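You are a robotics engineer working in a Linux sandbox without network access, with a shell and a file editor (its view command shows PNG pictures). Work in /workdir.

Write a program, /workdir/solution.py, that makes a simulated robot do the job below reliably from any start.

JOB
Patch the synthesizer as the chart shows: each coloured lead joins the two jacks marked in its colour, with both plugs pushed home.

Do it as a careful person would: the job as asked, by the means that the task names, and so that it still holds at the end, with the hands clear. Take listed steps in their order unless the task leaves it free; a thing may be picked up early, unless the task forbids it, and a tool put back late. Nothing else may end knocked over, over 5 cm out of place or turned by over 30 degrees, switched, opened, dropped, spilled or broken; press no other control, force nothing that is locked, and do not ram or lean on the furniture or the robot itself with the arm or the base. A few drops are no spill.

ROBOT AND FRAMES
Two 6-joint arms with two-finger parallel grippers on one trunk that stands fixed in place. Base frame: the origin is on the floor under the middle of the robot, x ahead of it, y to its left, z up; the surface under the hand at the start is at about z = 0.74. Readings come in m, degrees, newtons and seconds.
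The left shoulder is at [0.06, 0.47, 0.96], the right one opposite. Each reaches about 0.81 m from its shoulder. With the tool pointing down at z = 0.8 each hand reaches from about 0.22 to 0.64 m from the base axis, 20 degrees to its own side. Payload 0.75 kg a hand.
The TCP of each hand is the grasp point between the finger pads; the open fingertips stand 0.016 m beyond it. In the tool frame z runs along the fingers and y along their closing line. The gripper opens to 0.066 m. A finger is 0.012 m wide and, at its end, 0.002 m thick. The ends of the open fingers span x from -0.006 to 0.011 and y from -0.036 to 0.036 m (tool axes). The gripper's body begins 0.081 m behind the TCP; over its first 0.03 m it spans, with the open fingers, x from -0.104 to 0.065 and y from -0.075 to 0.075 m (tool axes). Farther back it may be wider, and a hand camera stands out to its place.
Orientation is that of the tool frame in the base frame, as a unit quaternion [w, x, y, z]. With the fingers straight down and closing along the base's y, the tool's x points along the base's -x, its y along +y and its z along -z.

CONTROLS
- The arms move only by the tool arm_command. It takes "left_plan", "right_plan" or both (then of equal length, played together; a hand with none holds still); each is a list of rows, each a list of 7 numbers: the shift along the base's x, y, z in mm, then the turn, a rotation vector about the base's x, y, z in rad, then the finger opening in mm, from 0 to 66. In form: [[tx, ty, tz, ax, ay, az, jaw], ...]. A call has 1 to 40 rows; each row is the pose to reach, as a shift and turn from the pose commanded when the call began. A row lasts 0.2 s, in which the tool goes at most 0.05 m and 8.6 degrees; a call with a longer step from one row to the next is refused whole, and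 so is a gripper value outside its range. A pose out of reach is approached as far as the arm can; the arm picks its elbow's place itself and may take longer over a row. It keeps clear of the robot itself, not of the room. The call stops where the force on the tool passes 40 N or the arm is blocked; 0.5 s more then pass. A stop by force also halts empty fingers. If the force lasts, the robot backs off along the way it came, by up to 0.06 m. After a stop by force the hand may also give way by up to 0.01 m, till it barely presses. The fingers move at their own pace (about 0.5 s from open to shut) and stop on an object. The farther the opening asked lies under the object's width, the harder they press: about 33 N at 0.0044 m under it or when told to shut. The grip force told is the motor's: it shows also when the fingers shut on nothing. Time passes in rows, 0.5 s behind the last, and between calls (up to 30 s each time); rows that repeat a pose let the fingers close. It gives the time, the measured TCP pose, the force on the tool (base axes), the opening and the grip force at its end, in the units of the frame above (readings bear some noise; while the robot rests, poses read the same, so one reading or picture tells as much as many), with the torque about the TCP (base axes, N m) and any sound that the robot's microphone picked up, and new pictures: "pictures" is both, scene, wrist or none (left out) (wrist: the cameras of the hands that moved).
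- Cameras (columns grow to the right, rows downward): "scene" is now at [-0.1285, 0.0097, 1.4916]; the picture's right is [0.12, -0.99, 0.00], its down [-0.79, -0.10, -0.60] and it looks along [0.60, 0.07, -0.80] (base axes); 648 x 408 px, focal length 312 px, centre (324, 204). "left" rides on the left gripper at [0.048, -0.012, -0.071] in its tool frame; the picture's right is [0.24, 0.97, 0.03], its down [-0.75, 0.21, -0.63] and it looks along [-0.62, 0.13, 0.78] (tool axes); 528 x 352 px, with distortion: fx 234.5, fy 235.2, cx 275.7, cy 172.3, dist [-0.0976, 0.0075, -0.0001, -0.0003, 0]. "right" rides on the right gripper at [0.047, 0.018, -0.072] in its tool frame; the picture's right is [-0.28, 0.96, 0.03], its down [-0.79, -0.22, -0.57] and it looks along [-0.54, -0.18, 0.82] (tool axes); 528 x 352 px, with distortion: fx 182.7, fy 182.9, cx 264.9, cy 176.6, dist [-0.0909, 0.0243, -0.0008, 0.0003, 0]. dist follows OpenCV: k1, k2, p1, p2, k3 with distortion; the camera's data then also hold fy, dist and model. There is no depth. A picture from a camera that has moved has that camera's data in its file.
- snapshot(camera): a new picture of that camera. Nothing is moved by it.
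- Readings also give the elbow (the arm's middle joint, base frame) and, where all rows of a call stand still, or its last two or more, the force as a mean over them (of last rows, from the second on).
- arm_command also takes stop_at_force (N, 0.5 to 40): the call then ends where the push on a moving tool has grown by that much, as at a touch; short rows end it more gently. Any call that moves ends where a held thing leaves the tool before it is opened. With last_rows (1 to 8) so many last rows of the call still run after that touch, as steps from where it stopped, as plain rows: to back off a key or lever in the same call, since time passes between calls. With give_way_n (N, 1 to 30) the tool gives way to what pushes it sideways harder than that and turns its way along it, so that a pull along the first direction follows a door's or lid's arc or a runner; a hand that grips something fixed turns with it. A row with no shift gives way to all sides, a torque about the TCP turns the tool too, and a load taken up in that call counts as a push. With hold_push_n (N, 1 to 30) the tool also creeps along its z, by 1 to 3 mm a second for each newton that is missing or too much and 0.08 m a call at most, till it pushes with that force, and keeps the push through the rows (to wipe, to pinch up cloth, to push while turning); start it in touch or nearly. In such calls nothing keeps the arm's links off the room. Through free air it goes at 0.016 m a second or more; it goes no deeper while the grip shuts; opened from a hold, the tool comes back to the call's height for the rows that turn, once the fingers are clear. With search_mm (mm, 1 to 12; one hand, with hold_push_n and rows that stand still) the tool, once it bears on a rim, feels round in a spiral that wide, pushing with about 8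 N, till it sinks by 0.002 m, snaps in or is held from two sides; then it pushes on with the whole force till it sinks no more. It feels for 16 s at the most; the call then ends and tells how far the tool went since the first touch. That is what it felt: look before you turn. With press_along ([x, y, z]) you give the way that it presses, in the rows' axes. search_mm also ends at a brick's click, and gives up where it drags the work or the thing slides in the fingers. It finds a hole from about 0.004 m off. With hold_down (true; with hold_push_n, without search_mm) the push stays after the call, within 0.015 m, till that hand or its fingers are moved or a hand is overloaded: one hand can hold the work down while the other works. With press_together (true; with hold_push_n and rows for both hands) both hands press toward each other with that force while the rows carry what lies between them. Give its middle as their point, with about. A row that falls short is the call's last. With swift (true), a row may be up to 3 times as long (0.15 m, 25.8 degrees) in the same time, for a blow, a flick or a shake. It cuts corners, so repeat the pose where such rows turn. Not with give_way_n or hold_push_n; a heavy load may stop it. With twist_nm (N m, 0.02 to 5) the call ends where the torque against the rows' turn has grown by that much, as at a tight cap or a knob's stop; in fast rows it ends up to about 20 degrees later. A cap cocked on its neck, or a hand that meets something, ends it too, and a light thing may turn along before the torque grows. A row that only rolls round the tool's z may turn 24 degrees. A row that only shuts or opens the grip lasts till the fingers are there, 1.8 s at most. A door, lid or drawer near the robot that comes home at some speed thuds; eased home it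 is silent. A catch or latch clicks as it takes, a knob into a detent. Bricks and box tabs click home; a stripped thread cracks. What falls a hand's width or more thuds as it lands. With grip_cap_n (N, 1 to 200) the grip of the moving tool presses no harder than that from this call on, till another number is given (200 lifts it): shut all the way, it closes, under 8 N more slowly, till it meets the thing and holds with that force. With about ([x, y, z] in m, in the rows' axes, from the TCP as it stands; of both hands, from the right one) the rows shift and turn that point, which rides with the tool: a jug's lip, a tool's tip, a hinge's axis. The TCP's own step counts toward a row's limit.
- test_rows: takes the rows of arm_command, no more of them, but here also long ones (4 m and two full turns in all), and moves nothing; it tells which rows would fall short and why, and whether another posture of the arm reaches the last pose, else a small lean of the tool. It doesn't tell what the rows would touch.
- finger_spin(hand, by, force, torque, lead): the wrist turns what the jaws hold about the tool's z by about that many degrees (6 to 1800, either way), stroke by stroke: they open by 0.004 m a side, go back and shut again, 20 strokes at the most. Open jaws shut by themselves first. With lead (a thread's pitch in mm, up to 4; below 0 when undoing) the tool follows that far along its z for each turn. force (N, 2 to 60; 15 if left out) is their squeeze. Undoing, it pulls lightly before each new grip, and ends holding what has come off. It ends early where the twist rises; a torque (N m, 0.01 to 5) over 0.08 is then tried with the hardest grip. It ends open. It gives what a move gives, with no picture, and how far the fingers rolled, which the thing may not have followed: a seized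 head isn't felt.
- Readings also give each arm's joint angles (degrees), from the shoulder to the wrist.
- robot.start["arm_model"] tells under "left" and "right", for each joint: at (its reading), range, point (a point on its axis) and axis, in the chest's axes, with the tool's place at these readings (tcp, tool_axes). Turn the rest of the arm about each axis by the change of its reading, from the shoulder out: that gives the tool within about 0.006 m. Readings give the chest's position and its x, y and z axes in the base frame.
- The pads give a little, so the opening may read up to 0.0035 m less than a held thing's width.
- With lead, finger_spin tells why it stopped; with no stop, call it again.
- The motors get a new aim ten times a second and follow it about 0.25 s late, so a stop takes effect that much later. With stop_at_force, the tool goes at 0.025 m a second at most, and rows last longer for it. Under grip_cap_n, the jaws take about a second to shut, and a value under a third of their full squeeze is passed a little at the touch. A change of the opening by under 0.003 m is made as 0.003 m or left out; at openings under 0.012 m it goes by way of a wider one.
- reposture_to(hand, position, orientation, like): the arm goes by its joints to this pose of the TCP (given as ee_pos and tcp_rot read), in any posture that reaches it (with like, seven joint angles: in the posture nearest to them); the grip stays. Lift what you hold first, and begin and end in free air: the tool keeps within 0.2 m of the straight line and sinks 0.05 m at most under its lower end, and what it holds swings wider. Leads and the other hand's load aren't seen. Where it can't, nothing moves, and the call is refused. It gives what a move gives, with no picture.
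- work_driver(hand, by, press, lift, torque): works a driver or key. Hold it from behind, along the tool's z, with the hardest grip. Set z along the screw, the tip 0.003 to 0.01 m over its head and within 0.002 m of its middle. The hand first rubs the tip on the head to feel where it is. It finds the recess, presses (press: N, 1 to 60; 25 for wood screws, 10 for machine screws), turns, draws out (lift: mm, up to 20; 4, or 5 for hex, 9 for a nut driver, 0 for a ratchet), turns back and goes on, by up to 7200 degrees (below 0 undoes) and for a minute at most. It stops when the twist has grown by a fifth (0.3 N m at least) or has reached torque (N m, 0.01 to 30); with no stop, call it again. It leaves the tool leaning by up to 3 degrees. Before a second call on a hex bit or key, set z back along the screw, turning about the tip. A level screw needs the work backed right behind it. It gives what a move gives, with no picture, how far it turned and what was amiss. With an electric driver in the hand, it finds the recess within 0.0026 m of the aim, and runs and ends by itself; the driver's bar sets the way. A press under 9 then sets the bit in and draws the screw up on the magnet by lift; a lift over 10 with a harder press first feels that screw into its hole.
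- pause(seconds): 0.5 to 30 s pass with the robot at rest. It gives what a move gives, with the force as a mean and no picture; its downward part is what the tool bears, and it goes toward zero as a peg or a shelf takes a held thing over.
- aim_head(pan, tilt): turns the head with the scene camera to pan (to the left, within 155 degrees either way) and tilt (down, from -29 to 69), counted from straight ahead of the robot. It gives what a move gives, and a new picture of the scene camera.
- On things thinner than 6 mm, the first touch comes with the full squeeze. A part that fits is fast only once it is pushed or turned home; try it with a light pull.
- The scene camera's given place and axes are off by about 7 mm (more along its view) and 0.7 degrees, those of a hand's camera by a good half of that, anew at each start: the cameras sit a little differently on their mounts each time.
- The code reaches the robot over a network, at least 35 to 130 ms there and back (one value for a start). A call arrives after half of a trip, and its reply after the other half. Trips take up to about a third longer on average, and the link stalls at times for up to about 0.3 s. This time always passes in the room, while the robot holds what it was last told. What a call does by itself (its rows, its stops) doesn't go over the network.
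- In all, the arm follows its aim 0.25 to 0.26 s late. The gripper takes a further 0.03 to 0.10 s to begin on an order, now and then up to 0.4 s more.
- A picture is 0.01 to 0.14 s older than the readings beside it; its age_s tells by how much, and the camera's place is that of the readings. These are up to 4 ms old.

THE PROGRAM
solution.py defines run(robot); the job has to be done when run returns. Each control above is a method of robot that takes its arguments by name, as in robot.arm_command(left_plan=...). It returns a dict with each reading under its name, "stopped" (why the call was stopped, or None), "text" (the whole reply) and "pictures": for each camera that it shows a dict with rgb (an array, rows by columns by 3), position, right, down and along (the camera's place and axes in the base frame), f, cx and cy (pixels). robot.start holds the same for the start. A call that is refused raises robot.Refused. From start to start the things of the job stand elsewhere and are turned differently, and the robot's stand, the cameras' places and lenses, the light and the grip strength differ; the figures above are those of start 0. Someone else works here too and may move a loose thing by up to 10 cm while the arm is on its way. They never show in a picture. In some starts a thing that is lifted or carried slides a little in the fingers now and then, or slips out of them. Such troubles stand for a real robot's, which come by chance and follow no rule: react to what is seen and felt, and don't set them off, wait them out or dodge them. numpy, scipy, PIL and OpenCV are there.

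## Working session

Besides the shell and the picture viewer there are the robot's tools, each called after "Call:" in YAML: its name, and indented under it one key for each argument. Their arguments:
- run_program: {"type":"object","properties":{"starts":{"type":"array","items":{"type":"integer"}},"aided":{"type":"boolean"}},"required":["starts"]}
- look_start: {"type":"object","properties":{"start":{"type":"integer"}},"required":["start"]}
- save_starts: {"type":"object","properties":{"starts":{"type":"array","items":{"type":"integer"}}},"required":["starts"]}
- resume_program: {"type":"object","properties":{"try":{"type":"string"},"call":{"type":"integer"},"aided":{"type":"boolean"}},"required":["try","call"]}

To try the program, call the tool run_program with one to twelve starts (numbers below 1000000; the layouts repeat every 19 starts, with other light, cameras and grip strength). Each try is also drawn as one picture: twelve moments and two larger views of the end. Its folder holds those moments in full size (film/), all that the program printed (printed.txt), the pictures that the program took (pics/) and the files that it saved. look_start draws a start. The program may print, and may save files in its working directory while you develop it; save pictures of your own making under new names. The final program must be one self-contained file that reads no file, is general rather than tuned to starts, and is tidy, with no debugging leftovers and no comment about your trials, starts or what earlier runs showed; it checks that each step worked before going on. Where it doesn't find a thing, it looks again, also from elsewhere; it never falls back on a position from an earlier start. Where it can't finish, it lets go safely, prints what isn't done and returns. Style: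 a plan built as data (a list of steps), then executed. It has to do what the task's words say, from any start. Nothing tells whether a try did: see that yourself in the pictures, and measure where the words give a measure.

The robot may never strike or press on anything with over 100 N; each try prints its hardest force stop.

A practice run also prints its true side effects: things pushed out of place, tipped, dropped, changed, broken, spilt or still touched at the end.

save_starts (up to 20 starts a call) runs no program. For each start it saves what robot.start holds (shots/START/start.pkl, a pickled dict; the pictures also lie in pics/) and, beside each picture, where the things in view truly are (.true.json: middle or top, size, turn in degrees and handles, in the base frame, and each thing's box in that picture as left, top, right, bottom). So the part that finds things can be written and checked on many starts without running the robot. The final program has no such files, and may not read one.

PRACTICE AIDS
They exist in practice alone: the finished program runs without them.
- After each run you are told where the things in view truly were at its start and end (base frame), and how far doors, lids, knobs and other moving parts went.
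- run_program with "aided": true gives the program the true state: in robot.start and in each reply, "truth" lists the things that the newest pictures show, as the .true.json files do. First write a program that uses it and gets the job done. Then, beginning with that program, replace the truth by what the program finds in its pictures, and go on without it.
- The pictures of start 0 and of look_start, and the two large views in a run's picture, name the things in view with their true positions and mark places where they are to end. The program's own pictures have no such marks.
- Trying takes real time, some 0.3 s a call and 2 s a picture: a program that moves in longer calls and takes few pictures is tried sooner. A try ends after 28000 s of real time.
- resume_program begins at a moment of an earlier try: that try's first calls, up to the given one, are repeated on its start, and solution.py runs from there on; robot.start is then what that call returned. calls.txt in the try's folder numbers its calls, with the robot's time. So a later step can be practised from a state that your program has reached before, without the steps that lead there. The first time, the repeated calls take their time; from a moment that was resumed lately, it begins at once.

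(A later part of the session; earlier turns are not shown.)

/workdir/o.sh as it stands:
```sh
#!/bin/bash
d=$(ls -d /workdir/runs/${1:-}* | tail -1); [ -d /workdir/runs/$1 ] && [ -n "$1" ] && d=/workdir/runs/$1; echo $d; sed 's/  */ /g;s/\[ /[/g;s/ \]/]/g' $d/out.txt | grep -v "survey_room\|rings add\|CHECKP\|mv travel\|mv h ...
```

```bash
cd /workdir && cat src/seat.py src/plug.py
```

```text
# ---------------------------------------------------------------------------------------------- plugging in

DIPS = np.array([(0, 0, 0), (0, 0, 0), (2, 0, 0), (-2, 0, 0), (0, 1.8, 0), (0, -1.8, 0)]) / 1000    # ahead and left of the aim
FIRST_PUSH = 14.0    # N


def plan_seating(rig, arm, jack, side, held=None):
    """The heading and slant with which an arm best plugs into a jack, so that the cable falls toward `side`."""
    room = rig.room

    def cost(v):
        home = room.home(jack, v[:, 0])
        tool = grasp(home, READY, v[:, 1]) if held is None else home @ inverse(held)
        return (arm_crowding(room, arm, arm.kin.solve(tool), 22) + arm.kin.strain(arm.kin.solve(shifted(tool, UP * 0.1)))
                + ((v[:, 0] - side) / 0.8) ** 2 + ((v[:, 1] - 0.4) / 0.15) ** 2)

    return minimise(cost, [bearing(room.jacks[jack] - arm.kin.shoulder), 0.4], [0.7, 0.12], 200, 5)


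class Seating:
    """One plug's way into one jack."""

    def __init__(self, rig, arm, colour, jack, side):
        self.rig, self.arm, self.colour, self.pin = rig, arm, colour, PIN_LENGTH * rig.room.size
        self.forward = plan_seating(rig, arm, jack, side, arm.held)[0][0]
        self.home = rig.room.home(jack, self.forward)
        self.fix = pose()                    # turns the arm's own idea of a pose into the true one
        self.aim, self.steer = None, None    # joint aims with the tip at the jack's mouth, and their change as it shifts
        self.entry = None                    # the tool's pose as the tip came to the panel

    def over(self, height, aside=0.0):
        """The tool pose with the plug's tip this high over the jack."""
        return inverse(self.fix) @ shifted(self.home, UP * (self.pin + height) + aside) @ inverse(self.arm.held)

    @property
    def tip(self):
        return apply(self.fix @ self.arm.tool @ self.arm.held, UP * self.pin) - self.home[:3, 3]

    def see_jacks(self):
        view = self.rig.look(self.arm)
        seen = sight_panel(view.at(self.fix @ view.place), self.rig.room.panel, self.rig.room.size, (0.005, 0.003))
        if seen:
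            self.fix = seen[0].place @ inverse(view.place)
        return bool(seen)

    def cable_near(self):
        """Whether the newest picture shows a coloured cable over the jack's ring."""
        ring = apply(inverse(self.fix), self.home[:3, 3] + UP * 0.002 + heading(np.arange(40) * np.pi / 20) * 0.0075)
        rgb = sample(cv2.blur(self.arm.view.rgb, (3, 3)), self.arm.view.project(ring)) * self.arm.tint.gain
        return np.mean((length(chroma(rgb)) > 0.25) & (rgb.max(axis=1) > 35)) > 0.06

    def firm(self):
        return see_held(self.rig, self.arm, self.colour)[1] < 0.001

    def brush(self, reach, height):
        """Push cables away from the jack with the plug's tip, in strokes to all sides."""
        for way in heading(self.forward + np.arange(5) * 0.8 * np.pi):
            self.rig.go(self.arm, self.over(0.012), self.over(height), speed=0.04)
            self.rig.go(self.arm, self.over(height, way * reach), speed=0.025, free=False)
            self.rig.go(self.arm, self.over(0.012, way * reach))
        self.rig.go(self.arm, self.over(0.014), self.over(0.007), speed=0.04)

    def take_aim(self, tries):
        """Come down over the jack and clear it. Work out how to steer the tip from there with the sticky waist at rest."""
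        rig, arm, seen = self.rig, self.arm, False
        rig.go(arm, self.over(0.04))
        held, slid = see_held(rig, arm, self.colour)
        if slid > 0.0008:
            return False
        arm.held = held
        for height in (0.022, 0.008):
            rig.go(arm, self.over(height))
            seen |= self.see_jacks()
        if not seen:
            raise Trouble("the %s camera does not see the jacks" % arm.hand)
        for reach, anyway in ((0.014, False), (0.023, tries)):
            if anyway or self.cable_near():
                self.brush(reach, 0.0015 + 0.0005 * (tries % 3))
                if not self.firm():
                    return False
        axes, pivots = arm.kin.axes(arm.q)
        slope = np.hstack([np.cross(axes, apply(arm.tool @ arm.held, UP * self.pin) - pivots), 0.02 * axes])
        self.steer = np.pad(np.linalg.pinv(slope[1:])[:3], ((0, 0), (1, 0)))
        self.aim = np.r_[arm.reading[0], arm.kin.solve(arm.aim)[1:]] - self.tip @ self.steer
        return True

    def stroke(self, aside, height):
        """Rise and come straight down to a height; tell what the tip missed that place by."""
        heights = np.r_[0.008, 0.02, np.linspace(0.02, height, 4 + (height < 0))]
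        self.rig.command({self.arm: self.arm.kin.forward(self.aim + (aside + np.outer(heights, UP)) @ self.steer)})
        self.entry = shifted(self.arm.tool, -UP * self.tip[2])
        return self.tip - aside - UP * height

    def find_hole(self):
        """Dip the tip into the jack, after rehearsing the stroke in the air. Dragged, it would turn the plug in the fingers."""
        arm, self.rig.snapped = self.arm, False
        for attempt, aside in enumerate(DIPS @ about(Z, -self.forward)):
            for rehearsal in range(5):
                miss = self.stroke(aside, 0.006)
                self.aim -= miss @ self.steer * (0.5 if attempt + rehearsal else 0.9)
                if length(miss * [1, 1, 0.4]) < 0.0007:
                    break
            self.stroke(aside, -0.002)
            for force in (6.0, 9.0, 12.0):
                self.press([force] * 2)
                if self.tip[2] < -0.006:
                    self.press([FIRST_PUSH] * 2)
                    return self.tip[2] < -0.0105
            if not self.firm():
                break
            sight = apply(arm.tool @ arm.held, UP * self.pin) - arm.view.eye
            error = sight / sight[2] * np.clip(self.tip[2] + 0.0005, -0.002, 0.003) * 0.8 / (1 + attempt) ** 2
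            arm.held, self.aim = shifted(arm.held, -error @ arm.tool[:3, :3]), self.aim + error @ self.steer
        return False

    def press(self, newtons, rocking=0.0):
        """Push down with these forces, one a row, while rocking the plug about the jack."""
        place = apply(inverse(self.fix), self.home[:3, 3])
        leans = rocking * heading(np.arange(len(newtons)) * 0.8) * np.hanning(len(newtons))[:, None] ** 0.3
        tool = shifted(self.entry, UP * (self.tip[2] - 0.002 * (newtons[-1] > 0 > self.tip[2] + 0.003)))
        path = self.arm.kin.solve(pose(turn(leans), place) @ shifted(tool, -place))
        self.rig.play({self.arm: path}, np.outer(newtons, self.arm.kin.torques(path[0], place, -UP)))

    def push_home(self, extra):
        """Push harder while the plug does not go on, until it is heard to snap in. Over the last stretch, where a
        cable may be caught under its body, push only by `extra` (N) harder."""
        force, most, stalls, gone = FIRST_PUSH, np.inf, 0, np.inf
        for _ in range(16):
            left = self.tip[2] + self.pin
            if self.rig.snapped or stalls > (3 if force < most else 0) or left < -0.008 or length(self.tip[:2]) > 0.007:
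                break
            most = min(most, force + extra) if left < 0.006 else most
            if gone < 0.002:
                spare = 32 - max(force + 2, length(np.array(self.rig.reply[self.arm.hand + "_force"])))
                stalls += (spare < 5 or force == most) and gone < 0.0007
                force = min(force + min(4, spare), most)
            self.press([force] * (10 if stalls else 2), 0.015 * min(stalls, 2))
            gone = left - self.tip[2] - self.pin
        self.press(np.linspace(force, 0, 5)[1:])
        return self.rig.snapped

    def see_standing(self):
        """The pose, by the arm's own idea, of the plug that stands in the jack between the fingers, or None."""
        shot = Shot(self.rig.look(self.arm), self.arm.tint, self.colour, self.rig.room.size * BLOOM, BODY_ONLY, KNOWN)
        plug, scores = find_plug([shot], inverse(self.fix) @ shifted(self.home, UP * 0.003), [0.003, 0.003, 0.0007, 0.001, 0.006])
        return plug if scores[0] > 0.25 else None

    def pull_out(self):
        """Take the plug anew where it stands and rock it out of the jack; the fingers may slip off on the way."""
        rig, arm, slant = self.rig, self.arm, np.arcsin(self.arm.held[0, 2])
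        for _ in range(3):
            plug = self.see_standing()
            if plug is not None:
                let_go(rig, arm, 23)
                rig.go(arm, grasp(shifted(plug, -UP * 0.001), READY, slant), free=False)
                close_on(rig, arm, READY, plug, UP)
            tool, self.entry = arm.tool, shifted(arm.tool, -UP * self.tip[2])
            for force in np.arange(10, 29, 3):
                if self.tip[2] < -0.012 and arm.grips(READY):
                    self.press([-force] * 8, 0.02)
            if arm.grips(READY):
                rig.go(arm, self.over(0.02), free=False)
            if arm.grips(READY):
                return True
            let_go(rig, arm, 23)
            rig.go(arm, shifted(tool, UP * 0.01), free=False)
        return False


def lay_loop(rig, arm, jack, side):
    """Draw the cable up from the first plug and lower it toward `side`, so that it falls there and not on the free jacks."""
    room, helper = rig.room, rig.other(arm)
    origin = (room.jacks[room.anchor] + room.jacks[jack]) / 2

    def cost(v):
        miss = apply(upright(v), -UP * TAIL_LENGTH) - origin - out * heading(side) - UP * height
        return (crowding(rig, {arm: holding(arm, upright(v))}, wary=0.01, fixed=parked(helper)) + (length(miss) / 0.03) ** 2
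                + (length(v[:, 3:5]) / 0.15) ** 2 + ((v[:, 5] - 0.7 * side + 0.25 * arm.side) / 0.6) ** 2)

    for out, height in ((0.06, 0.24), (0.11, 0.16)):
        values = feasible(cost, [*(origin + UP * 0.15), 0, 0, -0.3 * arm.side], [0.05, 0.05, 0.04, 0.15, 0.15, 0.4], 400)
        travel(rig, {arm: holding(arm, upright(values)), helper: parked(helper)}, 0.15)


def plug_in(rig, arm, colour, jack, side):
    """Put the held plug into a jack and push it until it snaps home. Each new try lays the cable otherwise."""
    room, helper, tries = rig.room, rig.other(arm), rig.room.tries[jack]
    side += 0.6 * arm.side * np.sin(2.1 * tries)
    seating = Seating(rig, arm, colour, jack, side)
    if room.anchor is not None:
        lay_loop(rig, arm, jack, side)
    lay = 0.05 * heading(side) * (room.anchor is not None)
    highs = arm.kin.solve(np.array([seating.over(0.09, lay), seating.over(0.09), seating.over(0.07)]))
    high = highs[np.argmin(arm.kin.strain(highs) + [0, 2, 4])]
    travel(rig, {arm: high, helper: plan_waiting(rig, helper, seating.home, high) if helper.hold else parked(helper)}, 0.15)
    entered = seating.take_aim(tries) and seating.find_hole()
    snapped = entered and seating.push_home(4 + tries ** 2)
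    if not entered or (not snapped and tries < 6 and seating.pull_out()):
        room.tries[jack] += 1
        rig.go(arm, seating.over(0.06))
        show_plug(rig, arm, colour)
        if tries % 3 == 1:
            arm.hold = BY_BODY    # which has it gripped afresh
        raise Trouble("the %s plug does not %s" % (colour, "go home" if entered else "find its jack"))
    let_go(rig, arm, 23)
    room.seated[jack] = colour
    if not snapped:
        room.loose.add(jack)
    rig.go(arm, shifted(arm.tool, UP * 0.02))
    withdraw(rig, arm, 4 if room.anchor is None else 2)


def plan_waiting(rig, helper, home, high):
    """Joint angles in which the other hand keeps the lead's second plug while the first goes home."""
    room, worker = rig.room, rig.other(helper)
    low = holding(worker, home)

    def cost(v):
        q = holding(helper, upright(v))
        return (crowding(rig, {helper: q}, wary=0.03, fixed=low) + 0.5 * crowding(rig, {helper: q}, wary=0.03, fixed=high)
                + excess(-droop(room, upright(v)), -0.2, 0.15) + (length(v[:, :3] - place) / 0.04) ** 2)

    place = home[:3, 3] + [-0.13, 0.09 * helper.side, 0.16]
    return holding(helper, upright(feasible(cost, [[*place, 0.3 * helper.side, 0.3, -helper.side * a] for a in (0.6, 1.3)],
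                                            [0.05, 0.05, 0.03, 0.3, 0.3, 0.4], 400, 10)))


# A plug's frame has its origin in the body's front face and z toward the tip; nominal measures.
PIN_LENGTH, PIN_RADIUS, BODY_LENGTH, BODY_RADIUS, TAIL_LENGTH = 0.028, 0.003, 0.0255, 0.00665, 0.0365
CABLE_RADIUS, CABLE_LENGTH = 0.0021, 0.308
BODY_MIDDLE = np.array([0.0, 0.0, -BODY_LENGTH / 2])
LYING = np.array([0.02, 0.15, 0.001, 0.003, 0.003])    # doubt about a plug that lies flat with its x upward
SIDE, FRONT, REAR = 0, 1, -1
WHOLE, BODY_ONLY, FRONT_ONLY, ENDS_ONLY = (0, 0), (0.001, 1), (-1, -0.007), (-0.022, -0.003)    # the stretch left out


def contour_marks():
    """Places on a plug's outline: (along the axis, radius, kind, sine of the angle round it, is coloured)."""
    marks = [(s, BODY_RADIUS, SIDE, 1, 1) for s in np.linspace(0.002 - BODY_LENGTH, -0.002, 8)]
    marks += [(-BODY_LENGTH - s, 0.00425 - 0.13 * s, SIDE, 1, 1) for s in (0.005, 0.007, 0.009)]
    marks += [(0, BODY_RADIUS, FRONT, sine, 1) for sine in (0.1, 0.3, 0.62, 0.72, 0.82)]
    marks += [(-BODY_LENGTH, BODY_RADIUS, REAR, sine, 1) for sine in (0.76, 0.84)]
    marks += [(s, PIN_RADIUS, SIDE, 1, 0) for s in np.linspace(0.009, PIN_LENGTH - 0.003, 6)]
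    marks += [(PIN_LENGTH, 0.0018, FRONT, sine, 0) for sine in (0.15, 0.45)]
    return np.vstack([marks, np.array(marks) * [1, 1, 1, -1, 1]])


MARKS = contour_marks()
COLOURED, TIP = MARKS[:, 4] > 0, MARKS[:, 0] == PIN_LENGTH
PINCHED = np.abs(MARKS[:, 0] + 0.01) < 0.009                         # hidden by the fingers that hold the body
SHADED = 0.8 * ((MARKS[:, 0] == 0) & (np.abs(MARKS[:, 3]) > 0.5))    # the front face may be too dark to show its colour


def outline(eye, points, axes, size, marks):
    """For plugs seen from `eye`: the marks' places and their outward directions across the line of sight."""
    along, radius, kind, sine = marks[:, 0] * size, marks[:, 1] * size, marks[:, 2], marks[:, 3]
    to_eye = eye - points
    height = np.sum(to_eye * axes, axis=1, keepdims=True)
    near = to_eye - height * axes
    distance = np.maximum(np.linalg.norm(near, axis=1, keepdims=True), 0.01)
    near = near / distance
    near_rim = (kind * (along - height) > 0) | ((along == 0) & (np.abs(sine) < 0.5))
    cosine = np.where(kind == SIDE, radius / distance, np.sqrt(1 - sine ** 2) * np.where(near_rim, 1, -1))
    sine = np.sign(sine) * np.sqrt(1 - cosine ** 2)
    near, across, axes = near[:, None], np.cross(axes, near)[:, None], axes[:, None]
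    radial = cosine[..., None] * near + sine[..., None] * across
    places = points[:, None] + along[:, None] * axes + radius[:, None] * radial
    sight = places - eye
    rim = unit(np.sum(sight * radial, -1, keepdims=True) * axes - np.sum(sight * axes, -1, keepdims=True) * radial)
    rim *= np.sign(np.sum(rim * axes, -1, keepdims=True)) * kind[:, None]
    return places, np.where((kind == SIDE)[:, None], radial, rim)


def varied(plug, changes):
    """Places and axes of a plug after (tilt to x, tilt to y, shift x, y, z) in its own frame, about its body."""
    tilt = length(changes[:, :2])[:, None]
    axes = np.hstack([changes[:, :2] * np.sinc(tilt / np.pi), np.cos(tilt)]) @ plug[:3, :3].T
    return apply(plug, changes[:, 2:] + BODY_MIDDLE) - axes * BODY_MIDDLE[2], axes


def varied_pose(plug, change):
    points, axes = varied(plug, change[None])
    return pose(frame(axes[0], plug[:3, 0]), points[0])


class Shot:
    """A view made ready for finding the plugs of one colour by the part of them that shows."""

    def __init__(self, view, tint, colour, size, part=WHOLE, favour=1):
        self.view, self.tint, self.size, self.colour, self.part = view, tint, size, colour, part
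        self.image = cv2.GaussianBlur(view.rgb.astype(np.float32), (0, 0), 0.7)
        self.like = tint.likeness(self.image, colour, favour)
        self.layers = np.dstack([np.sqrt(self.image + 10), self.like])
        down, right = np.gradient(self.layers[..., :3], axis=(0, 1))
        energy = dot(right, right) + dot(down, down)
        self.grain = (np.dstack([dot(right, right) - dot(down, down), 2 * dot(right, down)])
                      / (0.7 * energy + 0.5 * cv2.GaussianBlur(energy, (0, 0), 1.5) + 0.05)[..., None])

    def shows(self, stations):
        return (stations <= self.part[0]) | (stations >= self.part[1])

    def scores(self, points, axes):
        """From 0 to 1: how much of each plug's outline is an edge, with the lead's colour inside the body."""
        def core(*stations):
            stations = np.array(stations)[self.shows(np.array(stations)), None] * self.size
            return sample(self.like, self.view.project(points[:, None] + stations * axes[:, None])).mean(axis=1)

        some = np.nonzero(self.shows(MARKS[:, 0]))[0][1::2]
        places, outward = outline(self.view.eye, points, axes, self.size, MARKS[some])
        step = np.maximum(0.0016, 1.2 * length(points - self.view.eye) / self.view.f[0])[:, None, None]
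        inner, outer = (sample(self.layers, self.view.project(places + way * step * outward)) for way in (-1, 1))
        contrast = np.sum((inner[..., :3] - outer[..., :3]) ** 2, axis=-1)
        contrast = contrast / (contrast + 0.7)
        border = contrast if self.colour == "white" else 0.25 * contrast + 0.75 * (1 - outer[..., 3])
        body = (np.maximum(inner[..., 3], SHADED[some]) * border)[:, COLOURED[some]].mean(axis=1)
        body = (0.75 * body + 0.25) * core(-0.033, -0.028, -0.02, -0.012, -0.005)
        if self.part is BODY_ONLY:
            return body
        pin = 0.5 * contrast[:, ~(COLOURED | TIP)[some]].mean(axis=1) + 0.5 * contrast[:, TIP[some]].mean(axis=1)
        bare = 1 - 0.3 * core(0.012, 0.018, 0.024) * (self.colour != "white")
        return body * bare * (1 + (pin - 0.8) * (0.8 if self.part is FRONT_ONLY else 0.2))

    def merits(self, points, axes, strict=False):
        """The scores, weighted by how exactly edges run along each outline."""
        some = np.nonzero(self.shows(MARKS[:, 0]) & ~(PINCHED & (self.part is BODY_ONLY)))[0]
        places, outward = outline(self.view.eye, points, axes, self.size, MARKS[some])
        pixels = self.view.project(places)
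        right, down = np.moveaxis(unit(self.view.project(places + 0.001 * outward) - pixels), -1, 0)
        along = dot(sample(self.grain, pixels), np.stack([right ** 2 - down ** 2, 2 * right * down], -1))
        sharpness = np.average(along, axis=1, weights=1 + 0.5 * ~COLOURED[some])
        return self.scores(points, axes) * (1 + (sharpness - 0.5) * (1.5 if strict or self.colour == "white" else 0.6))

    def edges(self, plug, reach):
        """Edges near the outline: places, outward directions, how far out each lies, a pixel's size there, trust."""
        places, outward = (a[0] for a in outline(self.view.eye, plug[None, :3, 3], plug[None, :3, 2], self.size, MARKS))
        pixels = self.view.project(places)
        normals = self.view.project(places + 0.001 * outward) - pixels
        scale = 0.001 / (np.linalg.norm(normals, axis=1) + 1e-6)
        offsets = np.arange(-14, 15) * 0.5
        lines = sample(np.dstack([self.image, self.like]), pixels[:, None] + offsets[:, None] * unit(normals)[:, None])
        slope = np.linalg.norm(lines[:, 5:-3, :3] - lines[:, 3:-5, :3], axis=-1)
        inner = np.maximum(lines[:, :-8, 3], SHADED[:, None])
        outer = lines[:, 8:, 3] * (0.3 if self.colour == "white" else 0.9)
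        fitting = np.where(COLOURED[:, None], inner * (1 - outer), 0.5)
        peaks = (slope > np.roll(slope, 1, axis=1)) & (slope >= np.roll(slope, -1, axis=1))
        merit = peaks * fitting * slope ** 2 / (slope ** 2 + 100) * np.exp(-0.5 * (offsets[4:-4] / reach) ** 2)
        rows, best = np.arange(len(MARKS)), 1 + np.argmax(merit[:, 1:-1], axis=1)
        found = offsets[4 + best] + 0.5 * vertex(slope[rows, best - 1], slope[rows, best], slope[rows, best + 1])
        seen = self.view.inside(pixels, 5) & (self.view.depth(places) > 0.02) & self.shows(MARKS[:, 0])
        return places, outward, found * scale, scale, merit[rows, best] * seen * ~(PINCHED & (self.part is BODY_ONLY))


def search_plug(shots, guess, spread):
    """The change to a guessed plug pose that best matches the shots; `spread` is the guess's doubt."""
    def merit(changes):
        return np.mean([shot.merits(*varied(guess, changes)) for shot in shots], axis=0) - 0.008 * length(changes / spread) ** 2

    dice, eye = np.random.default_rng(0), apply(inverse(guess), shots[0].view.eye)
    changes = dice.normal(size=(6000 if max(spread[2:]) > 0.01 else 1200, 5)) * spread * 1.3
    merits, step = merit(changes), np.minimum(spread, [0.15, 0.15, 0.002, 0.002, 0.002])
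    for count, shrink in zip((40, 30, 20, 14, 10, 6, 3, 2), np.geomspace(0.8, 0.15, 8)):
        moves = dice.normal(size=(count, 320 // count, 5)) * step * shrink
        changes = changes[np.argsort(-merits)[:count], None]
        moves[..., 2:] += unit(changes[..., 2:] - eye) * dice.normal(size=moves[..., :1].shape) * min(spread[2:]) * shrink * 1.5
        moves[:, 0] = 0
        merits = merit((changes + moves).reshape(-1, 5)).reshape(count, -1)
        changes, merits = (changes + moves)[np.arange(count), merits.argmax(axis=1)], merits.max(axis=1)
    return changes[np.argmax(merits)]


def refine_plug(shots, guess, spread, change, slack=0.001):
    """Fit the outline to the edges. All shots but the first may be out of place by `slack`."""
    doubt = np.r_[spread, np.tile([0.25, slack, slack, slack], len(shots))]
    doubt[6:9] = 1e-6
    values = np.r_[change, np.zeros(4 * len(shots))]
    plug, shifts = varied_pose(guess, change), np.random.default_rng(0).normal(size=(200, 3)) * 1.5
    for first, shot in zip(range(10, len(values), 4), shots[1:]):
        merit = shot.scores(plug[:3, 3] + shifts * slack, np.tile(plug[:3, 2], (len(shifts), 1))) - 0.015 * dot(shifts, shifts)
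        values[first:first + 3] = shifts[np.argmax(merit)] * slack
    for reach in (3.0, 3.0, 2.0, 2.0, 1.3, 1.0, 1.0):
        plug = varied_pose(guess, values[:5])
        axis = plug[:3, 2]
        spins = np.cross(axis, varied(guess, values[:5] + 1e-4 * np.eye(5)[:2])[1]) / 1e-4
        firmness, pull = np.diag(doubt ** -2.0), -values / doubt ** 2
        for first, shot in zip(range(5, len(values), 4), shots):
            shown = shifted(plug, values[first + 1:first + 4])
            places, outward, miss, scale, trust = shot.edges(shown, reach)
            slope = np.zeros((len(MARKS), len(values)))
            slope[:, :2], slope[:, 2:5] = np.cross(places - apply(shown, BODY_MIDDLE), outward) @ spins.T, outward @ guess[:3, :3]
            slope[:, first], slope[:, first + 1:first + 4] = scale * COLOURED, outward
            miss = miss - values[first] * slope[:, first]
            trust = trust * (COLOURED | TIP | (reach < 1.5) | (shot.part is not WHOLE))
            weight = trust / (0.4 * scale) ** 2 / (1 + (miss / scale / (0.5 * reach)) ** 2)
            firmness, pull = firmness + slope.T * weight @ slope, pull + slope.T * weight @ miss
        values = values + np.linalg.solve(firmness, pull)
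    return varied_pose(guess, values[:5])


def find_plug(shots, guess, spread, slack=0.001):
    """The pose of the plug near a guess, and how well each shot shows it."""
    spread = np.asarray(spread, float)
    plug = refine_plug(shots, guess, spread, search_plug(shots[:1] if slack > 0.002 else shots, guess, spread), slack)
    return plug, [float(shot.scores(plug[None, :3, 3], plug[None, :3, 2])[0]) for shot in shots]
```

```bash
cd /workdir && cat src/pick.py src/colour.py exp/full.py
```

```text
# ---------------------------------------------------------------------------------------------- picking a plug up

# Ways to hold a plug: where along it, how far beyond the TCP, the opening before (mm) and the width held.
Hold = namedtuple("Hold", "station depth jaw width")
BY_PIN = Hold(0.020, 0.009, 38.0, 2 * PIN_RADIUS)      # to hand it over
BY_BODY = Hold(-0.013, 0.009, 28.0, 2 * BODY_RADIUS)   # crosswise, as it is lifted from the table
READY = Hold(-0.016, 0.009, 28.0, 2 * BODY_RADIUS)     # along the fingers, to plug it in
Pick = namedtuple("Pick", "cost arm hold plug tool entry jaw")
SCAN_SPOTS = [(x, y * side) for x, y in ((0.04, 0.28), (-0.12, 0.28), (0.2, 0.3), (0.0, 0.09), (-0.13, 0.09), (0.16, 0.1))
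              for side in (1, -1)]


def grasp(plug, hold, slant, short=0.0):
    """The tool pose for a hold from the plug's x side, fingers `slant` off its axis, stopping `short` of it."""
    axes = about(Y, -slant)
    return plug @ pose(axes, vector(short, 0, hold.station) - axes @ [0.002, 0, hold.depth])


def centred(held, hold):
    """A plug's pose in the tool's frame once the fingers have drawn it into their middle plane."""
    axes = about(Y, np.arctan2(held[0, 2], held[2, 2]))
    return pose(axes, apply(held, UP * hold.station) * [1, 0, 1] - axes[:, 2] * hold.station)


def close_on(rig, arm, hold, plug, away):
    """Shut the fingers on a plug; if they miss it, draw back along `away`."""
    rig.grip(arm, 0)
    if not arm.grips(hold):
        rig.grip(arm, 1000 * hold.width + 10)
        rig.go(arm, shifted(arm.tool, away * 0.05))
        raise Trouble("the %s hand missed the plug" % arm.hand)
    arm.hold, arm.held = hold, centred(inverse(arm.tool) @ plug, hold)


def let_go(rig, arm, jaw):
    arm.hold = None
    rig.grip(arm, jaw)


def overlook(rig):
    """Take the arms aside and see from the head where the synthesizer and the chart are now."""
    room = rig.room
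    travel(rig, {arm: parked(arm) for arm in rig.arms})
    view = rig.look_round()
    panel, _, score = find_panel(view, room.panel[2, 3], [room.size])
    if score > 0.35 and length(apply(panel, JACKS) - apply(room.panel, JACKS)).max() > 0.01:
        room.panel = panel
    seen = sight_panel(view, room.panel, room.size, (0.01, 0.01))
    if seen and len(seen[1]) >= 6:
        was, now = room.jacks[seen[1]], view.on_plane(seen[2], room.panel[:3, 3])
        arms, others = was - was.mean(axis=0), now - now.mean(axis=0)
        spin = about(Z, np.cross(arms, others)[:, 2].sum() / dot(arms, others).sum())
        room.panel = pose(spin, now.mean(axis=0) - spin @ was.mean(axis=0)) @ room.panel
    chart, size, score = find_chart(view, rig.head_tint, room.table)
    if score > 0.45:
        room.chart, room.chart_size = chart, size


def thick_spots(room, shot, centre, reach, least, off_panel):
    """Places as high as a lying plug where a shot shows the lead's colour as thick as a plug, the plainest first."""
    step = 0.002
    points = centre * LEVEL + sheet(np.arange(-reach[0], reach[0], step), np.arange(-reach[1], reach[1], step),
                                    room.table + BODY_RADIUS * room.size)
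    top = sample(shot.like, shot.view.project(points)) * (shot.view.depth(points) > 0)
    top = cv2.morphologyEx(top, cv2.MORPH_TOPHAT, np.ones((18, 18)))
    strength = cv2.GaussianBlur(top, (0, 0), 0.004 / step) - cv2.GaussianBlur(top, (0, 0), 0.013 / step)
    strength *= room.shows_table(shot.view.eye, points, off_panel)
    if room.anchor is not None:
        strength *= length(np.cross(unit(points - shot.view.eye), apply(room.home(room.anchor), BODY_MIDDLE) - shot.view.eye)) > 0.014
    peaks = (strength >= cv2.dilate(strength, np.ones((7, 7)))) & (strength > least)
    return points[peaks][np.argsort(-strength[peaks])]


def raised_spots(room, shots, centre):
    """Places at any height where all shots show the lead's colour as thick as a plug, the plainest first."""
    steps = np.arange(-0.11, 0.11, 0.003)
    points = centre * LEVEL + vector(steps[:, None, None], steps[:, None], room.table + np.arange(0.006, 0.15, 0.003))
    radii = np.array([sample(cv2.distanceTransform(np.uint8(shot.like > 0.45), cv2.DIST_L2, 5), shot.view.project(points))
                      * shot.view.depth(points) / shot.view.f[0] for shot in shots]) / (BODY_RADIUS * room.size)
    least = radii.min(axis=0)
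    peaks = (least >= maximum_filter(least, 5)) & (least > 0.55) & (radii.max(axis=0) < 1.6)
    spots = points[peaks][np.argsort(np.abs(least[peaks] - 1))]
    return spots[room.chart_gap(spots) > 0.005]


def loose_plugs(room, shots, centre):
    """The plugs that the shots show near a place, as [(pose, score)], best first."""
    dice, found = np.random.default_rng(0), []

    def fit(spot, axes, spread):
        if all(length(apply(plug, BODY_MIDDLE) - spot) > 0.007 for plug, score in found if score > 0.65):
            points = spot + axes * BODY_LENGTH * 0.55 + dice.normal(size=axes.shape) * spread[:1:-1] * 1.3
            best = np.argmax(np.mean([shot.scores(points, axes) for shot in shots], axis=0))
            plug = find_plug(shots, pose(frame(axes[best], UP), points[best]), spread)[0]
            scores = [shot.merits(plug[None, :3, 3], plug[None, :3, 2], strict=True) for shot in shots]
            if room.anchor is None or length(apply(plug, BODY_MIDDLE) - apply(room.home(room.anchor), BODY_MIDDLE)) > 0.015:
                found.append((plug, np.mean(scores) - (0.5 * np.std(scores) + 0.03) * (spread is not LYING)))

    for shot in shots:
        for spot in thick_spots(room, shot, centre, (0.13, 0.13), 0.33, True)[:6]:
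            fit(spot, heading(dice.uniform(0, 7, 500)), LYING)
    if all(score < 0.75 for _, score in found):
        for spot in raised_spots(room, shots, centre)[:10]:
            fit(spot, unit(dice.normal(size=(3000, 3))), np.array([0.2, 0.2, 0.003, 0.003, 0.003]))
    found.sort(key=lambda entry: -entry[1])
    return [entry for i, entry in enumerate(found) if entry[1] > 0.4 and all(
        length(apply(entry[0], BODY_MIDDLE) - apply(better[0], BODY_MIDDLE)) > 0.011 for better in found[:i])]


def view_spot(rig, arm, spot, colour, aside):
    """A close shot of a place, from `aside` (rad) of the line to the arm's shoulder."""
    outward = bearing(spot - arm.kin.shoulder)
    eye = spot + 0.19 * unit(UP - 0.42 * heading(outward + aside))

    def tools(v):
        axes = turn(v[..., :3] * LEVEL) @ leaning(v[..., 2], 0)
        return pose(axes, spot - axes[..., 2] * v[..., 3:])

    def cost(v):
        return (crowding(rig, {arm: arm.kin.solve(tools(v))}, wary=0.02) + (v[:, 2] - outward) ** 2
                + (length(apply(tools(v), arm.mount[:3, 3]) - eye) / 0.025) ** 2)

    arm.jaw = WIDE
    travel(rig, {arm: arm.kin.solve(tools(feasible(cost, [0, 0, outward, 0.115], [0.25, 0.25, 0.4, 0.015], 200)))})
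    return rig.shot(arm, colour, favour=1)


def feasible(cost, centres, spread, count=600, rounds=8):
    values, least = minimise(cost, centres, spread, count, rounds)
    if least > 60:
        raise Trouble("no posture of the arms was found")
    return values


def plan_picks(rig, arm, hold, plug, shots):
    """Ways for an arm to take a loose plug: straight down, or down where it is thin and then along it, parting its neighbours."""
    usual, thin = [1.4, 0, 0, 0, 0.0015], [(station - hold.station, 12.5) for station in (0.018, -0.042)]
    clutter = [(shot.view, shot.tint.likeness(shot.image, None)) for shot in shots]

    def tools(v):
        slant, roll, twist, along, short = v.T
        pivot = UP * hold.station
        return grasp(plug @ pose(about(Z, roll) @ about(X, twist), pivot + vector(0, 0, along)) @ pose(position=-pivot), hold, slant, short)

    def cost(v):
        def crowded(along, short, opening):
            return crowding(rig, {arm: arm.kin.solve(tools(v + [0, 0, 0, along, short]))}, {arm: opening})

        landing = apply(tools(v + [0, 0, 0, entry, 0]), tread)
        litter = np.min([sample(image, view.project(landing), 1) for view, image in clutter], axis=0)
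        return (np.maximum(crowded(0, 0, max(jaw, 1000 * hold.width + 6)), crowded(entry, 0, jaw) + 1.5 if entry else 0)
                + 0.5 * crowded(entry, 0.045, hold.jaw) + 15 * litter.mean(axis=1) + 1.5 * (jaw < 13)
                + np.sum(((v - usual) / [0.45, 0.15, 0.03 if entry else 0.3, 0.003, 0.0015]) ** 2, axis=1))

    for entry, jaw in [(0, 1000 * hold.width + 10)] + [way for way in thin if abs(way[0]) < 0.04]:
        tread = sheet(np.linspace(-0.004, 0.01, 5), np.outer([-1, 1], jaw / 2000 + np.array([-0.001, 0.001, 0.003])).ravel(),
                      hold.depth + 0.002).reshape(-1, 3)
        values, least = minimise(cost, usual, [0.4, 0.15, 0.03 if entry else 0.3, 0.002, 0.001], 300)
        yield Pick(least, arm, hold, plug, tools(values), entry, jaw)
        if least < 3:
            return


def search_lead(rig, colour, worker):
    """Look for a loose plug of a lead, first where the head sees its colour, and choose how to take it."""
    room, best, seen = rig.room, None, []
    shot = Shot(rig.scene, rig.head_tint, colour, room.size)
    spots = list(thick_spots(room, shot, vector(0.53, 0, 0), (0.34, 0.6), 0.22, colour == "white")[:4])
    for number, spot in enumerate(spots + [apply(room.panel, vector(x, y, 0.007 - CASE_HEIGHT)) for x, y in SCAN_SPOTS]):
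        if best and best.cost < (8 if number < len(spots) else 40):
            break
        on_top = rig.scene.on_plane(rig.scene.project(spot), room.panel[:3, 3]) if number < len(spots) else spot + UP * CASE_HEIGHT
        spot = on_top if room.gap(on_top) < 0.008 else spot
        if any(length(spot - other) < 0.05 for other in seen):
            continue
        seen.append(spot)
        looker = min(rig.arms, key=lambda arm: length(spot - arm.kin.shoulder))
        if length(rig.other(looker).tool[:3, 3] - spot) < 0.35:
            travel(rig, {rig.other(looker): parked(rig.other(looker))})
        shots = [view_spot(rig, looker, spot, colour, aside) for aside in (-0.8, 0.8)]
        for plug, score in loose_plugs(room, shots, spot)[:2]:
            for arm in [arm for arm in rig.arms if length(plug[:3, 3] - arm.kin.shoulder) < 0.78]:
                for pick in plan_picks(rig, arm, BY_BODY if arm is worker else BY_PIN, plug, shots):
                    pick = pick._replace(cost=pick.cost + excess(-score, -0.8, 0.08) + 2 * (arm is worker))
                    best = pick if best is None or pick.cost < best.cost else best
    if best is None or best.cost > 80:
        raise Trouble("no %s plug was found that can be picked up" % colour)
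    return best


def pick_up(rig, colour, worker):
    """Lift a loose plug of a lead: the working hand takes its body, the other hand its pin."""
    overlook(rig)
    _, arm, hold, plug, tool, entry, jaw = search_lead(rig, colour, worker)
    if length(rig.other(arm).tool[:3, 3] - plug[:3, 3]) < 0.35:
        travel(rig, {rig.other(arm): parked(rig.other(arm))})
    relative, away = inverse(plug) @ tool, unit(np.cross(tool[:3, 1], plug[:3, 2]))
    arm.jaw = hold.jaw + 6
    travel(rig, {arm: arm.kin.solve(shifted(tool, away * 0.045))})
    for short in (0.03, 0.014):
        rig.go(arm, shifted(plug @ relative, away * short))
        plug, scores = find_plug([rig.shot(arm, colour)], plug, [0.02, 0.05, 0.0007, 0.002, 0.002])
        if scores[0] < 0.4:
            raise Trouble("the %s plug is no longer where it was seen" % colour)
    arm.jaw, landing = jaw, shifted(plug @ relative, plug[:3, 2] * entry)
    rig.go(arm, shifted(landing, away * 0.014))
    rig.go(arm, landing, speed=0.03, free=False)
    if abs(entry) > 0.005:
        rig.grip(arm, 1000 * hold.width + 7)
        rig.go(arm, plug @ relative, speed=0.03, free=False)
    if dot((arm.tool - plug @ relative)[:3, 3], away) > 0.006:
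        rig.grip(arm, arm.jaw + 14)
        rig.go(arm, shifted(arm.tool, away * 0.045))
        raise Trouble("something lies in the way of the %s plug" % colour)
    close_on(rig, arm, hold, plug, away)
    rig.go(arm, shifted(arm.tool, away * 0.045))
    if rig.room.anchor is None:    # straight up, the lead slips out from under its neighbours and does not drag them
        rig.move({arm: [nearby(rig, arm, shifted(arm.tool, UP * height), 0.05) for height in (0.12, 0.24, 0.35)]}, 0.15)


def put_down(rig, arm):
    """Lay the held plug on the table beside the synthesizer, or on the panel if its lead is plugged in there."""
    room = rig.room
    spot = apply(room.panel, [0.03, 0.3 * arm.side, -0.03]) if room.anchor is None else room.jacks[room.anchor] + [-0.07, 0, 0.06]
    tool = pose(leaning(bearing(spot - arm.kin.shoulder), 0.4), spot)
    for height in (0.35, 0.17, 0.0) if room.anchor is None else (0.0,):
        travel(rig, {arm: nearby(rig, arm, shifted(tool, UP * height), 0.04), rig.other(arm): parked(rig.other(arm))}, 0.15)
    let_go(rig, arm, WIDE)
    withdraw(rig, arm, 3)


# Lead colours as places in the chroma plane (toward red, toward yellow-green) of a white-balanced picture.
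PALETTE = {"red": (0.66, 0.04), "orange": (0.60, 0.26), "yellow": (0.45, 0.50), "green": (-0.22, 0.42),
           "teal": (-0.53, -0.01), "blue": (-0.40, -0.38), "purple": (0.0, -0.41), "pink": (0.31, -0.12),
           "white": (0.0, 0.0)}
KNOWN = 4    # by so much a lead's colour is favoured once it is known which plug is in view


def chroma(rgb):
    rgb = np.asarray(rgb, np.float32)
    plane = np.array([[1.0, 0.0], [-0.5, 0.866], [-0.5, -0.866]], np.float32)
    return rgb @ plane / np.hypot(rgb.max(axis=-1, keepdims=True), 25)


class Tint:
    """How one camera renders white, the table and the leads."""

    def __init__(self):
        self.whites, self.tables, self.hues = [], [], np.ones(60)
        self.gain, self.table, self.leads = np.ones(3, np.float32), np.array([0.22, 0.2]), np.array(list(PALETTE.values()))

    def learn(self, view, panel, size):
        def colours(points):
            points = apply(panel, points.reshape(-1, 3) * size)
            pixels = view.project(points)
            values = sample(view.rgb, pixels[view.inside(pixels) & (view.depth(points) > 0)]).astype(np.float32)
            return values[np.argsort(values.sum(axis=1))]

        face = colours(sheet(np.arange(-0.055, 0.068, 0.0015), np.arange(-0.15, 0.15, 0.0015)))
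        self.whites.append(unit(face[int(0.85 * len(face)):int(0.98 * len(face))].mean(axis=0)))
        white = np.median(self.whites, axis=0)
        self.gain = (white.mean() / white).astype(np.float32)
        beside = np.r_[-0.34:-0.2:0.01, 0.2:0.34:0.01]
        table = colours(sheet(np.arange(-0.14, 0.1, 0.01), beside, -CASE_HEIGHT))
        table = table[(table.max(axis=1) > 90) & (table.max(axis=1) < 250)]
        if len(table) > 60:
            self.tables.append(np.median(table, axis=0))
            self.table = np.median(chroma(np.array(self.tables) * self.gain), axis=0)
        self.learn_reds(chroma(cv2.blur(view.rgb, (2, 2)) * self.gain))

    def learn_reds(self, shades):
        """Red and orange lie only 20 degrees of hue apart, so find where this camera shows the two."""
        self.hues += np.histogram(np.degrees(bearing(shades[length(shades) > 0.45])), 60, (-15.5, 44.5))[0]
        counts = cv2.GaussianBlur(self.hues, (0, 0), 2).ravel()
        shift = np.radians(np.argmax(counts[10:31] * counts[30:51] * np.hanning(31)[5:-5]) - 10)
        self.leads[:2] = [PALETTE["red"], PALETTE["orange"]] @ about(Z, -shift)[:2, :2]

    def likeness(self, rgb, colour, favour=1):
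        """From 0 to 1: how much each pixel looks like this lead (None: any lead) and not like another or the table."""
        rgb = rgb * self.gain
        shades = np.vstack([self.leads, self.table, self.table * 1.2], dtype=np.float32)
        softness = float(np.clip(0.11 * dot(self.table, self.table), 0.002, 0.011)) if colour == "white" else 0.011
        votes = np.exp(np.minimum((chroma(rgb) @ shades.T - 0.5 * dot(shades, shades)) / softness, 70))
        mine = votes[..., list(PALETTE).index(colour)] if colour else votes[..., :len(PALETTE)].sum(axis=-1)
        share = favour * mine / (votes.sum(axis=-1) + (favour - 1) * mine)
        return share * np.clip(rgb.max(axis=-1) / (50 if favour == 1 else 40) - 1, 0, 1) if colour == "white" else share
import sys, time
def _f(x, k=1, n=1):
    return " ".join(("%%.%df" % n) % v for v in np.ravel(x) * k)
def _caller(d=2):
    f = sys._getframe(d)
    while f.f_code.co_name in ("feasible", "w", "<lambda>", "<genexpr>", "go", "reach", "<listcomp>"): f = f.f_back
    return f.f_code.co_name
def _wrap(owner, name, after):
    d = owner if isinstance(owner, dict) else None
    f = d[name] if d else getattr(owner, name)
    def w(*a, **k):
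        t0 = time.process_time(); r = f(*a, **k); after(_caller(), r, time.process_time() - t0, *a, **k); return r
    if d: d[name] = w
    else: setattr(owner, name, w)
VIEWS, FITS, G = {}, [], globals()
def _seen(who, v, dt, rig, arm=None):
    v.picture["n"] = PROXY.n
    VIEWS[PROXY.n] = dict(who=who if who != "shot" else _caller(4), cam=arm.hand if arm else "scene", place=v.place, tool=arm.tool if arm else None, jaw=arm.opening if arm else 0, colour=NOW[0],
                          picture={**v.picture, "rgb": cv2.imencode(".jpg", v.rgb, [cv2.IMWRITE_JPEG_QUALITY, 96, cv2.IMWRITE_JPEG_SAMPLING_FACTOR, cv2.IMWRITE_JPEG_SAMPLING_FACTOR_444])[1]})
def _fit(who, r, dt, shots, guess, spread, *a, **k):
    FITS.append(dict(who=who, n=[s.view.picture["n"] for s in shots], colour=shots[0].colour, guess=guess, spread=spread, plug=r[0], scores=r[1]))
    d = inverse(guess) @ r[0]
    if who != "fitted": note("  fit", who, _f(r[1], 1, 2), "d", _f(d[:3, 3], 1e3), "tilt", _f(d[:2, 2], 57.3))
def _min(who, r, dt, *a, **k):
    if who not in ("plan_seating", "find_chart", "search_plug"): note("  opt", who, "%.1f" % r[1], _f(r[0], 1, 2) if len(r[0]) < 12 else "", "cpu %.1f" % dt)
def _move(who, r, dt, rig, paths, *a, **k):
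    note("  mv", who, *["%s %s e %s F %s o %.1f" % (m.hand[0], _f(m.tool[:3, 3], 1e3, 0), _f((m.tool - m.kin.forward(p[-1]))[:3, 3], 1e3), _f(rig.reply[m.hand + "_force"], 1, 0), m.opening * 1e3) for m, p in paths.items()])
def _held(arm): return "held %s phi %.1f" % (_f(arm.held[:3, 3], 1e3), np.degrees(np.arctan2(arm.held[0, 2], arm.held[2, 2])))
NOW = [None]
_wrap(Rig, "look", _seen); _wrap(Rig, "look_round", _seen); _wrap(G, "find_plug", _fit); _wrap(G, "minimise", _min); _wrap(Rig, "move", _move)
_wrap(Rig, "grip", lambda who, r, dt, rig, arm, jaw: note("  grip", arm.hand[0], jaw, "%.1f" % (arm.opening * 1e3), "F", _f(rig.reply[arm.hand + "_force"], 1, 0)))
_wrap(G, "close_on", lambda who, r, dt, rig, arm, *a: note("  closed", _held(arm)))
_wrap(G, "sight_panel", lambda who, r, dt, v, panel, *a: note("  rings", who, r and len(r[1])))
_wrap(G, "watch_swing", lambda who, r, dt, rig, arm, c, p: note("  swing %.1f" % (r[1] * 1e3), _f(apply(inverse(p), r[0][:3, 3]), 1e3)))
def _tip(rig, p):
    d = apply(p, UP * PIN_LENGTH * rig.room.size) - rig.room.jacks; return _f(d[np.argmin(length(d))], 1e3)
_wrap(G, "loose_plugs", lambda who, r, dt, *a: note("  loose", [(_f(p[:3, 3], 1e3, 0), round(s, 2)) for p, s in r]))
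SEAT = [None]
def _st(): s = SEAT[0]; return _f(about(Z, -s.forward) @ s.tip, 1e3)
_wrap(Seating, "__init__", lambda who, r, dt, s, *a: SEAT.__setitem__(0, s))
def _aimed(who, r, dt, s, *a): note("  aim", _held(s.arm), "fix", _f(apply(s.fix, s.arm.tool[:3, 3]) - s.arm.tool[:3, 3], 1e3), "tip", _st())
_wrap(Seating, "take_aim", _aimed)
def _sh(who, r, dt, rig, arm, colour, *a):
    note("  held " + who, _f(r[0][:3, 3], 1e3), "lat %.1f slid %.1f" % (np.degrees(r[0][1, 2]), r[1] * 1e3), _f(FITS[-1]["scores"], 1, 2))
    FITS[-1]["plug"] = arm.tool @ r[0]
_wrap(G, "see_held", _sh)
_wrap(G, "see_slant", lambda who, r, dt, rig, arm, *a: note("  slant", _held(arm), _f(FITS[-2]["scores"], 1, 2)))
def _stroked(who, r, dt, s, aside, h):
    note("  @", "dry" if h > 0 else "dip", _st(), "F", _f(s.rig.reply[s.arm.hand + "_force"], 1, 0))
def _missed(who, r, dt, s, n, *a):
    if who == "find_hole" and (n[-1] == 12 or s.tip[2] < -0.006):
        note("  @ deep", _st(), n[-1])
        if s.tip[2] > -0.006: s.rig.look(s.arm)
def _laid(who, r, dt, rig, *a): rig.look_round()
_wrap(Seating, "press", _missed); _wrap(G, "lay_loop", _laid)
_wrap(Seating, "stroke", _stroked)
_wrap(Seating, "press", lambda who, r, dt, s, n, *a: note("  @ press", n[-1], a, "SNAP" * s.rig.snapped, _st(), "lean", _f((about(Z, -s.forward) @ (s.fix @ s.arm.tool @ s.arm.held)[:3, 2])[:2], 57.3), "F", _f(s.rig.reply[s.arm.hand + "_force"], 1, 0)))
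def _announce(name):
    f = G[name]
    def w(rig, *a, **k):
        note(name.upper(), *[getattr(x, "hand", x) for x in a if isinstance(x, (str, int, Arm))]); return f(rig, *a, **k)
    G[name] = w
for _n in ("pick_up", "hand_over", "catch_other_end", "plug_in", "recover", "show_plug", "put_down", "shed_cable"): _announce(_n)
_advance = advance
def advance(rig, step, *a):
    NOW[0] = step.colour
    for arm in rig.arms: arm.picture = {**arm.picture, "rgb": arm.picture["rgb"] * 0}
    rig.head_picture = {**rig.head_picture, "rgb": rig.head_picture["rgb"] * 0}; rig.reply = {**rig.reply, "pictures": None}
    checkpoint((rig, PLAN)); return _advance(rig, step, *a)
def main(robot, state):
    global PLAN
    try:
        if state:
            rig, PLAN = state
        else:
            rig = Rig(robot); survey_room(rig); PLAN = make_plan(study_chart(rig))
        rig.room.__dict__ = {**Room(None, None).__dict__, **rig.room.__dict__}
        todo = [s for s in PLAN if not all(j in rig.room.seated for j in s.jacks)][:LEADS if state else 9]
        for step in todo * (1 if state else 2):
            carry_out(rig, step)
            if not all(j in rig.room.seated for j in step.jacks): print("GAVE UP", step.colour)
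        overlook(rig)
        print("SEATED", len(rig.room.seated), rig.room.loose or "")
    finally:
        pickle.dump((VIEWS, FITS), open("views.pkl", "wb"))
_wrap(G, "search_lead", lambda who, r, dt, *a: note("  chosen %.1f" % r.cost, r.arm.hand, _f(r.plug[:3, 3], 1e3, 0), "entry", _f(r.entry, 1e3, 0), r.jaw))

def _standing(who, r, dt, s): note("  @ standing", r is not None and _f(about(Z, -s.forward) @ ((s.fix @ r)[:3, 3] - s.home[:3, 3]), 1e3), _f(FITS[-1]["scores"], 1, 2))
_wrap(Seating, "see_standing", _standing)
_wrap(G, "let_go", lambda who, r, dt, *a: who == "plug_in" and SEAT[0].see_standing())
_wrap(Seating, "push_home", lambda who, r, dt, s, *a: (s.see_standing(), r or print("NOT SNAPPED")))
_wrap(Seating, "pull_out", lambda who, r, dt, s: note("  pulled", r))
_wrap(Seating, "brush", lambda who, r, dt, s, *a: note("  @ brushed", _f(a, 1e3)))
```

```bash
cd /workdir && cat vw.py seg.sh && W=170 ./seg.sh 36_30 485 541
```

```text
from dev import *; loadall()
# vw.py cols scale run:n,n,a-b ...   views with fits drawn (scale 'z' = zoom on the fits)
cols,s=int(sys.argv[1]),sys.argv[2];ims=[]
for spec in sys.argv[3:]:
    run,ns=spec.split(':');d=rundir(run) if run.isdigit() else '/workdir/runs/%03d_start%s'%(int(run.split('_')[0]),run.split('_')[1])
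    V,F=pickle.load(open(d+'/views.pkl','rb'))
    for t in ns.split(','):
        if t=='last': sel=[max(V)]
        elif t[0].isdigit(): a,b=(t.split('-')*2)[:2];sel=[n for n in V if int(a)<=n<=int(b)]
        else: sel=[n for n in V if V[n]['who']==t]
        for n in sel:
            e=V[n];v=View({**e['picture'],'rgb':cv2.imdecode(e['picture']['rgb'],1)},e['place']);fs=[f for f in F if n in f['n']]
            lab='%s:%d %s %s '%(run,n,e['cam'][0],e['who'][:9])+' '.join('%.2f'%f['scores'][f['n'].index(n)] for f in fs[-4:])
            if s=='z':
                if fs: ims.append(drawplug(v,fs[-1]['plug'],1.0,256,lab))
                continue
            im=v.rgb;k=float(s);flip=im.shape[0]==352
            if flip: M=np.array([[-k,0,527*k],[0,-k,351*k]])
            else: c=v.project([.5,.06,.79]);M=np.array([[1.6*k,0,k*(264-1.6*c[0])],[0,1.6*k,k*(176-1.6*c[1])]])
            im=cv2.warpAffine(im,M,(int(528*k),int(352*k)),flags=cv2.INTER_CUBIC)
            for f in fs:
                P=outline(v.eye,f['plug'][None,:3,3],f['plug'][None,:3,2],1.0,MARKS)[0][0]
                for q in v.project(P)@M[:,:2].T+M[:,2]: cv2.circle(im,tuple(int(x) for x in q),0,(0,255,255),-1)
            cv2.putText(im,lab,(4,13),0,.42,(255,255,0),1);ims.append(im)
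grid(ims,cols)
#!/bin/bash
# seg.sh run_start from to [grep -v pattern]
r=$(printf %03d ${1%_*})_start${1#*_}
/workdir/o.sh $r | awk -v a=$2 -v b=$3 '/^\[/{n=substr($1,2)+0} n>=a&&n<=b' | grep -v "${4:-mv \|fit \|opt }" | sed 's/ t=[0-9]*\]//;s/^\[//' | cut -c1-${W:-150}
485 HAND_OVER right yellow
492 grip l 0 13.5 F -4 6 0
492 closed held 8.7 0.0 23.3 phi 21.7
493 grip r 16.0 16.2 F -2 -1 2
497 held see_slant 7.1 0.1 24.5 lat -0.7 slid 0.9 0.94
497 slant held 7.1 0.1 24.5 phi 20.6 0.91
497 PLUG_IN left yellow 10
503 held take_aim 6.9 0.2 25.0 lat -0.7 slid 0.0 0.93
505 rings see_jacks 9
507 rings see_jacks 9
507 aim held 6.9 0.2 25.0 phi 20.6 fix -0.6 0.2 0.1 tip -1.4 1.2 6.1
508 @ dry -1.1 0.4 5.6 F -1 2 3
509 @ dry 1.9 -0.0 6.5 F 0 0 2
510 @ dry 1.3 -0.5 6.9 F 1 -1 3
511 @ dry -0.4 -0.6 6.2 F 1 -0 3
512 @ dry -0.3 -0.6 5.9 F 0 -1 2
513 @ dip 1.1 -0.2 -0.8 F -1 0 5
514 @ press 6.0 () -0.1 -0.0 -4.0 lean -0.5 -0.1 F -0 1 2
515 @ deep -2.1 0.4 -11.7 9.0
515 @ press 9.0 () -2.1 0.4 -11.7 lean -0.7 -0.1 F 1 -2 9
516 @ deep -1.8 0.2 -19.2 14.0
516 @ press 14.0 () -1.8 0.2 -19.2 lean -0.9 -0.0 F -2 3 14
517 @ press 14.0 (0.0,) 0.6 0.2 -20.8 lean -0.2 -0.1 F -2 2 23
518 @ press 18.0 (0.0,) 0.9 0.1 -22.1 lean -0.1 -0.1 F -5 7 24
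519 @ press 22.0 (0.0,) -0.3 0.3 -29.9 lean -0.6 0.0 F 2 -2 21
520 @ press 22.0 (0.0,) 0.2 0.3 -35.3 lean -0.5 -0.0 F 2 -1 26
521 @ press 22.0 (0.0,) 0.5 0.5 -37.1 lean -0.3 0.1 F -1 2 32
522 @ press 22.13340306841661 (np.float64(0.0),) 0.8 0.5 -37.5 lean -0.1 -0.0 F -3 5 33
523 @ press 20.547989567910175 (np.float64(0.015),) 0.0 0.2 -38.0 lean -0.2 0.0 F 3 -5 19
524 @ press 24.547989567910175 (np.float64(0.015),) 0.0 0.3 -38.4 lean -0.4 0.1 F 3 -5 25
525 @ press 0.0 () -0.1 -0.3 -38.1 lean -0.4 -0.2 F -1 0 -2
526 @ standing -0.2 -0.1 2.4 0.90
NOT SNAPPED
527 @ standing -0.1 -0.1 2.2 0.88
528 grip l 23 23.4 F -1 -0 0
530 grip l 0 13.5 F 2 -5 -0
530 closed held 5.1 0.0 22.6 phi 20.1
531 @ press -10 (0.02,) -0.3 -0.6 -28.0 lean -0.1 -0.2 F -6 7 -8
532 @ press -13 (0.02,) 0.6 -0.6 -26.5 lean 0.4 0.0 F -8 7 -12
533 @ press -16 (0.02,) 0.8 -0.6 -23.2 lean 0.5 0.2 F -9 11 -13
534 @ press -19 (0.02,) 0.9 -0.6 -20.4 lean 0.4 -0.1 F -9 9 -16
535 @ press -22 (0.02,) 1.7 -0.7 -16.8 lean 0.6 -0.0 F -8 8 -17
536 @ press -25 (0.02,) 3.2 -0.8 -11.9 lean 0.8 -0.1 F -8 8 -18
537 pulled True
538 SHOW_PLUG left yellow
541 held see_slant 7.5 0.5 24.4 lat 0.4 slid 2.7 0.96
541 slant held 7.5 0.5 24.4 phi 20.9 1.06
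Trouble: the yellow plug does not go home
541 RECOVER
541 PLUG_IN left yellow 10
```

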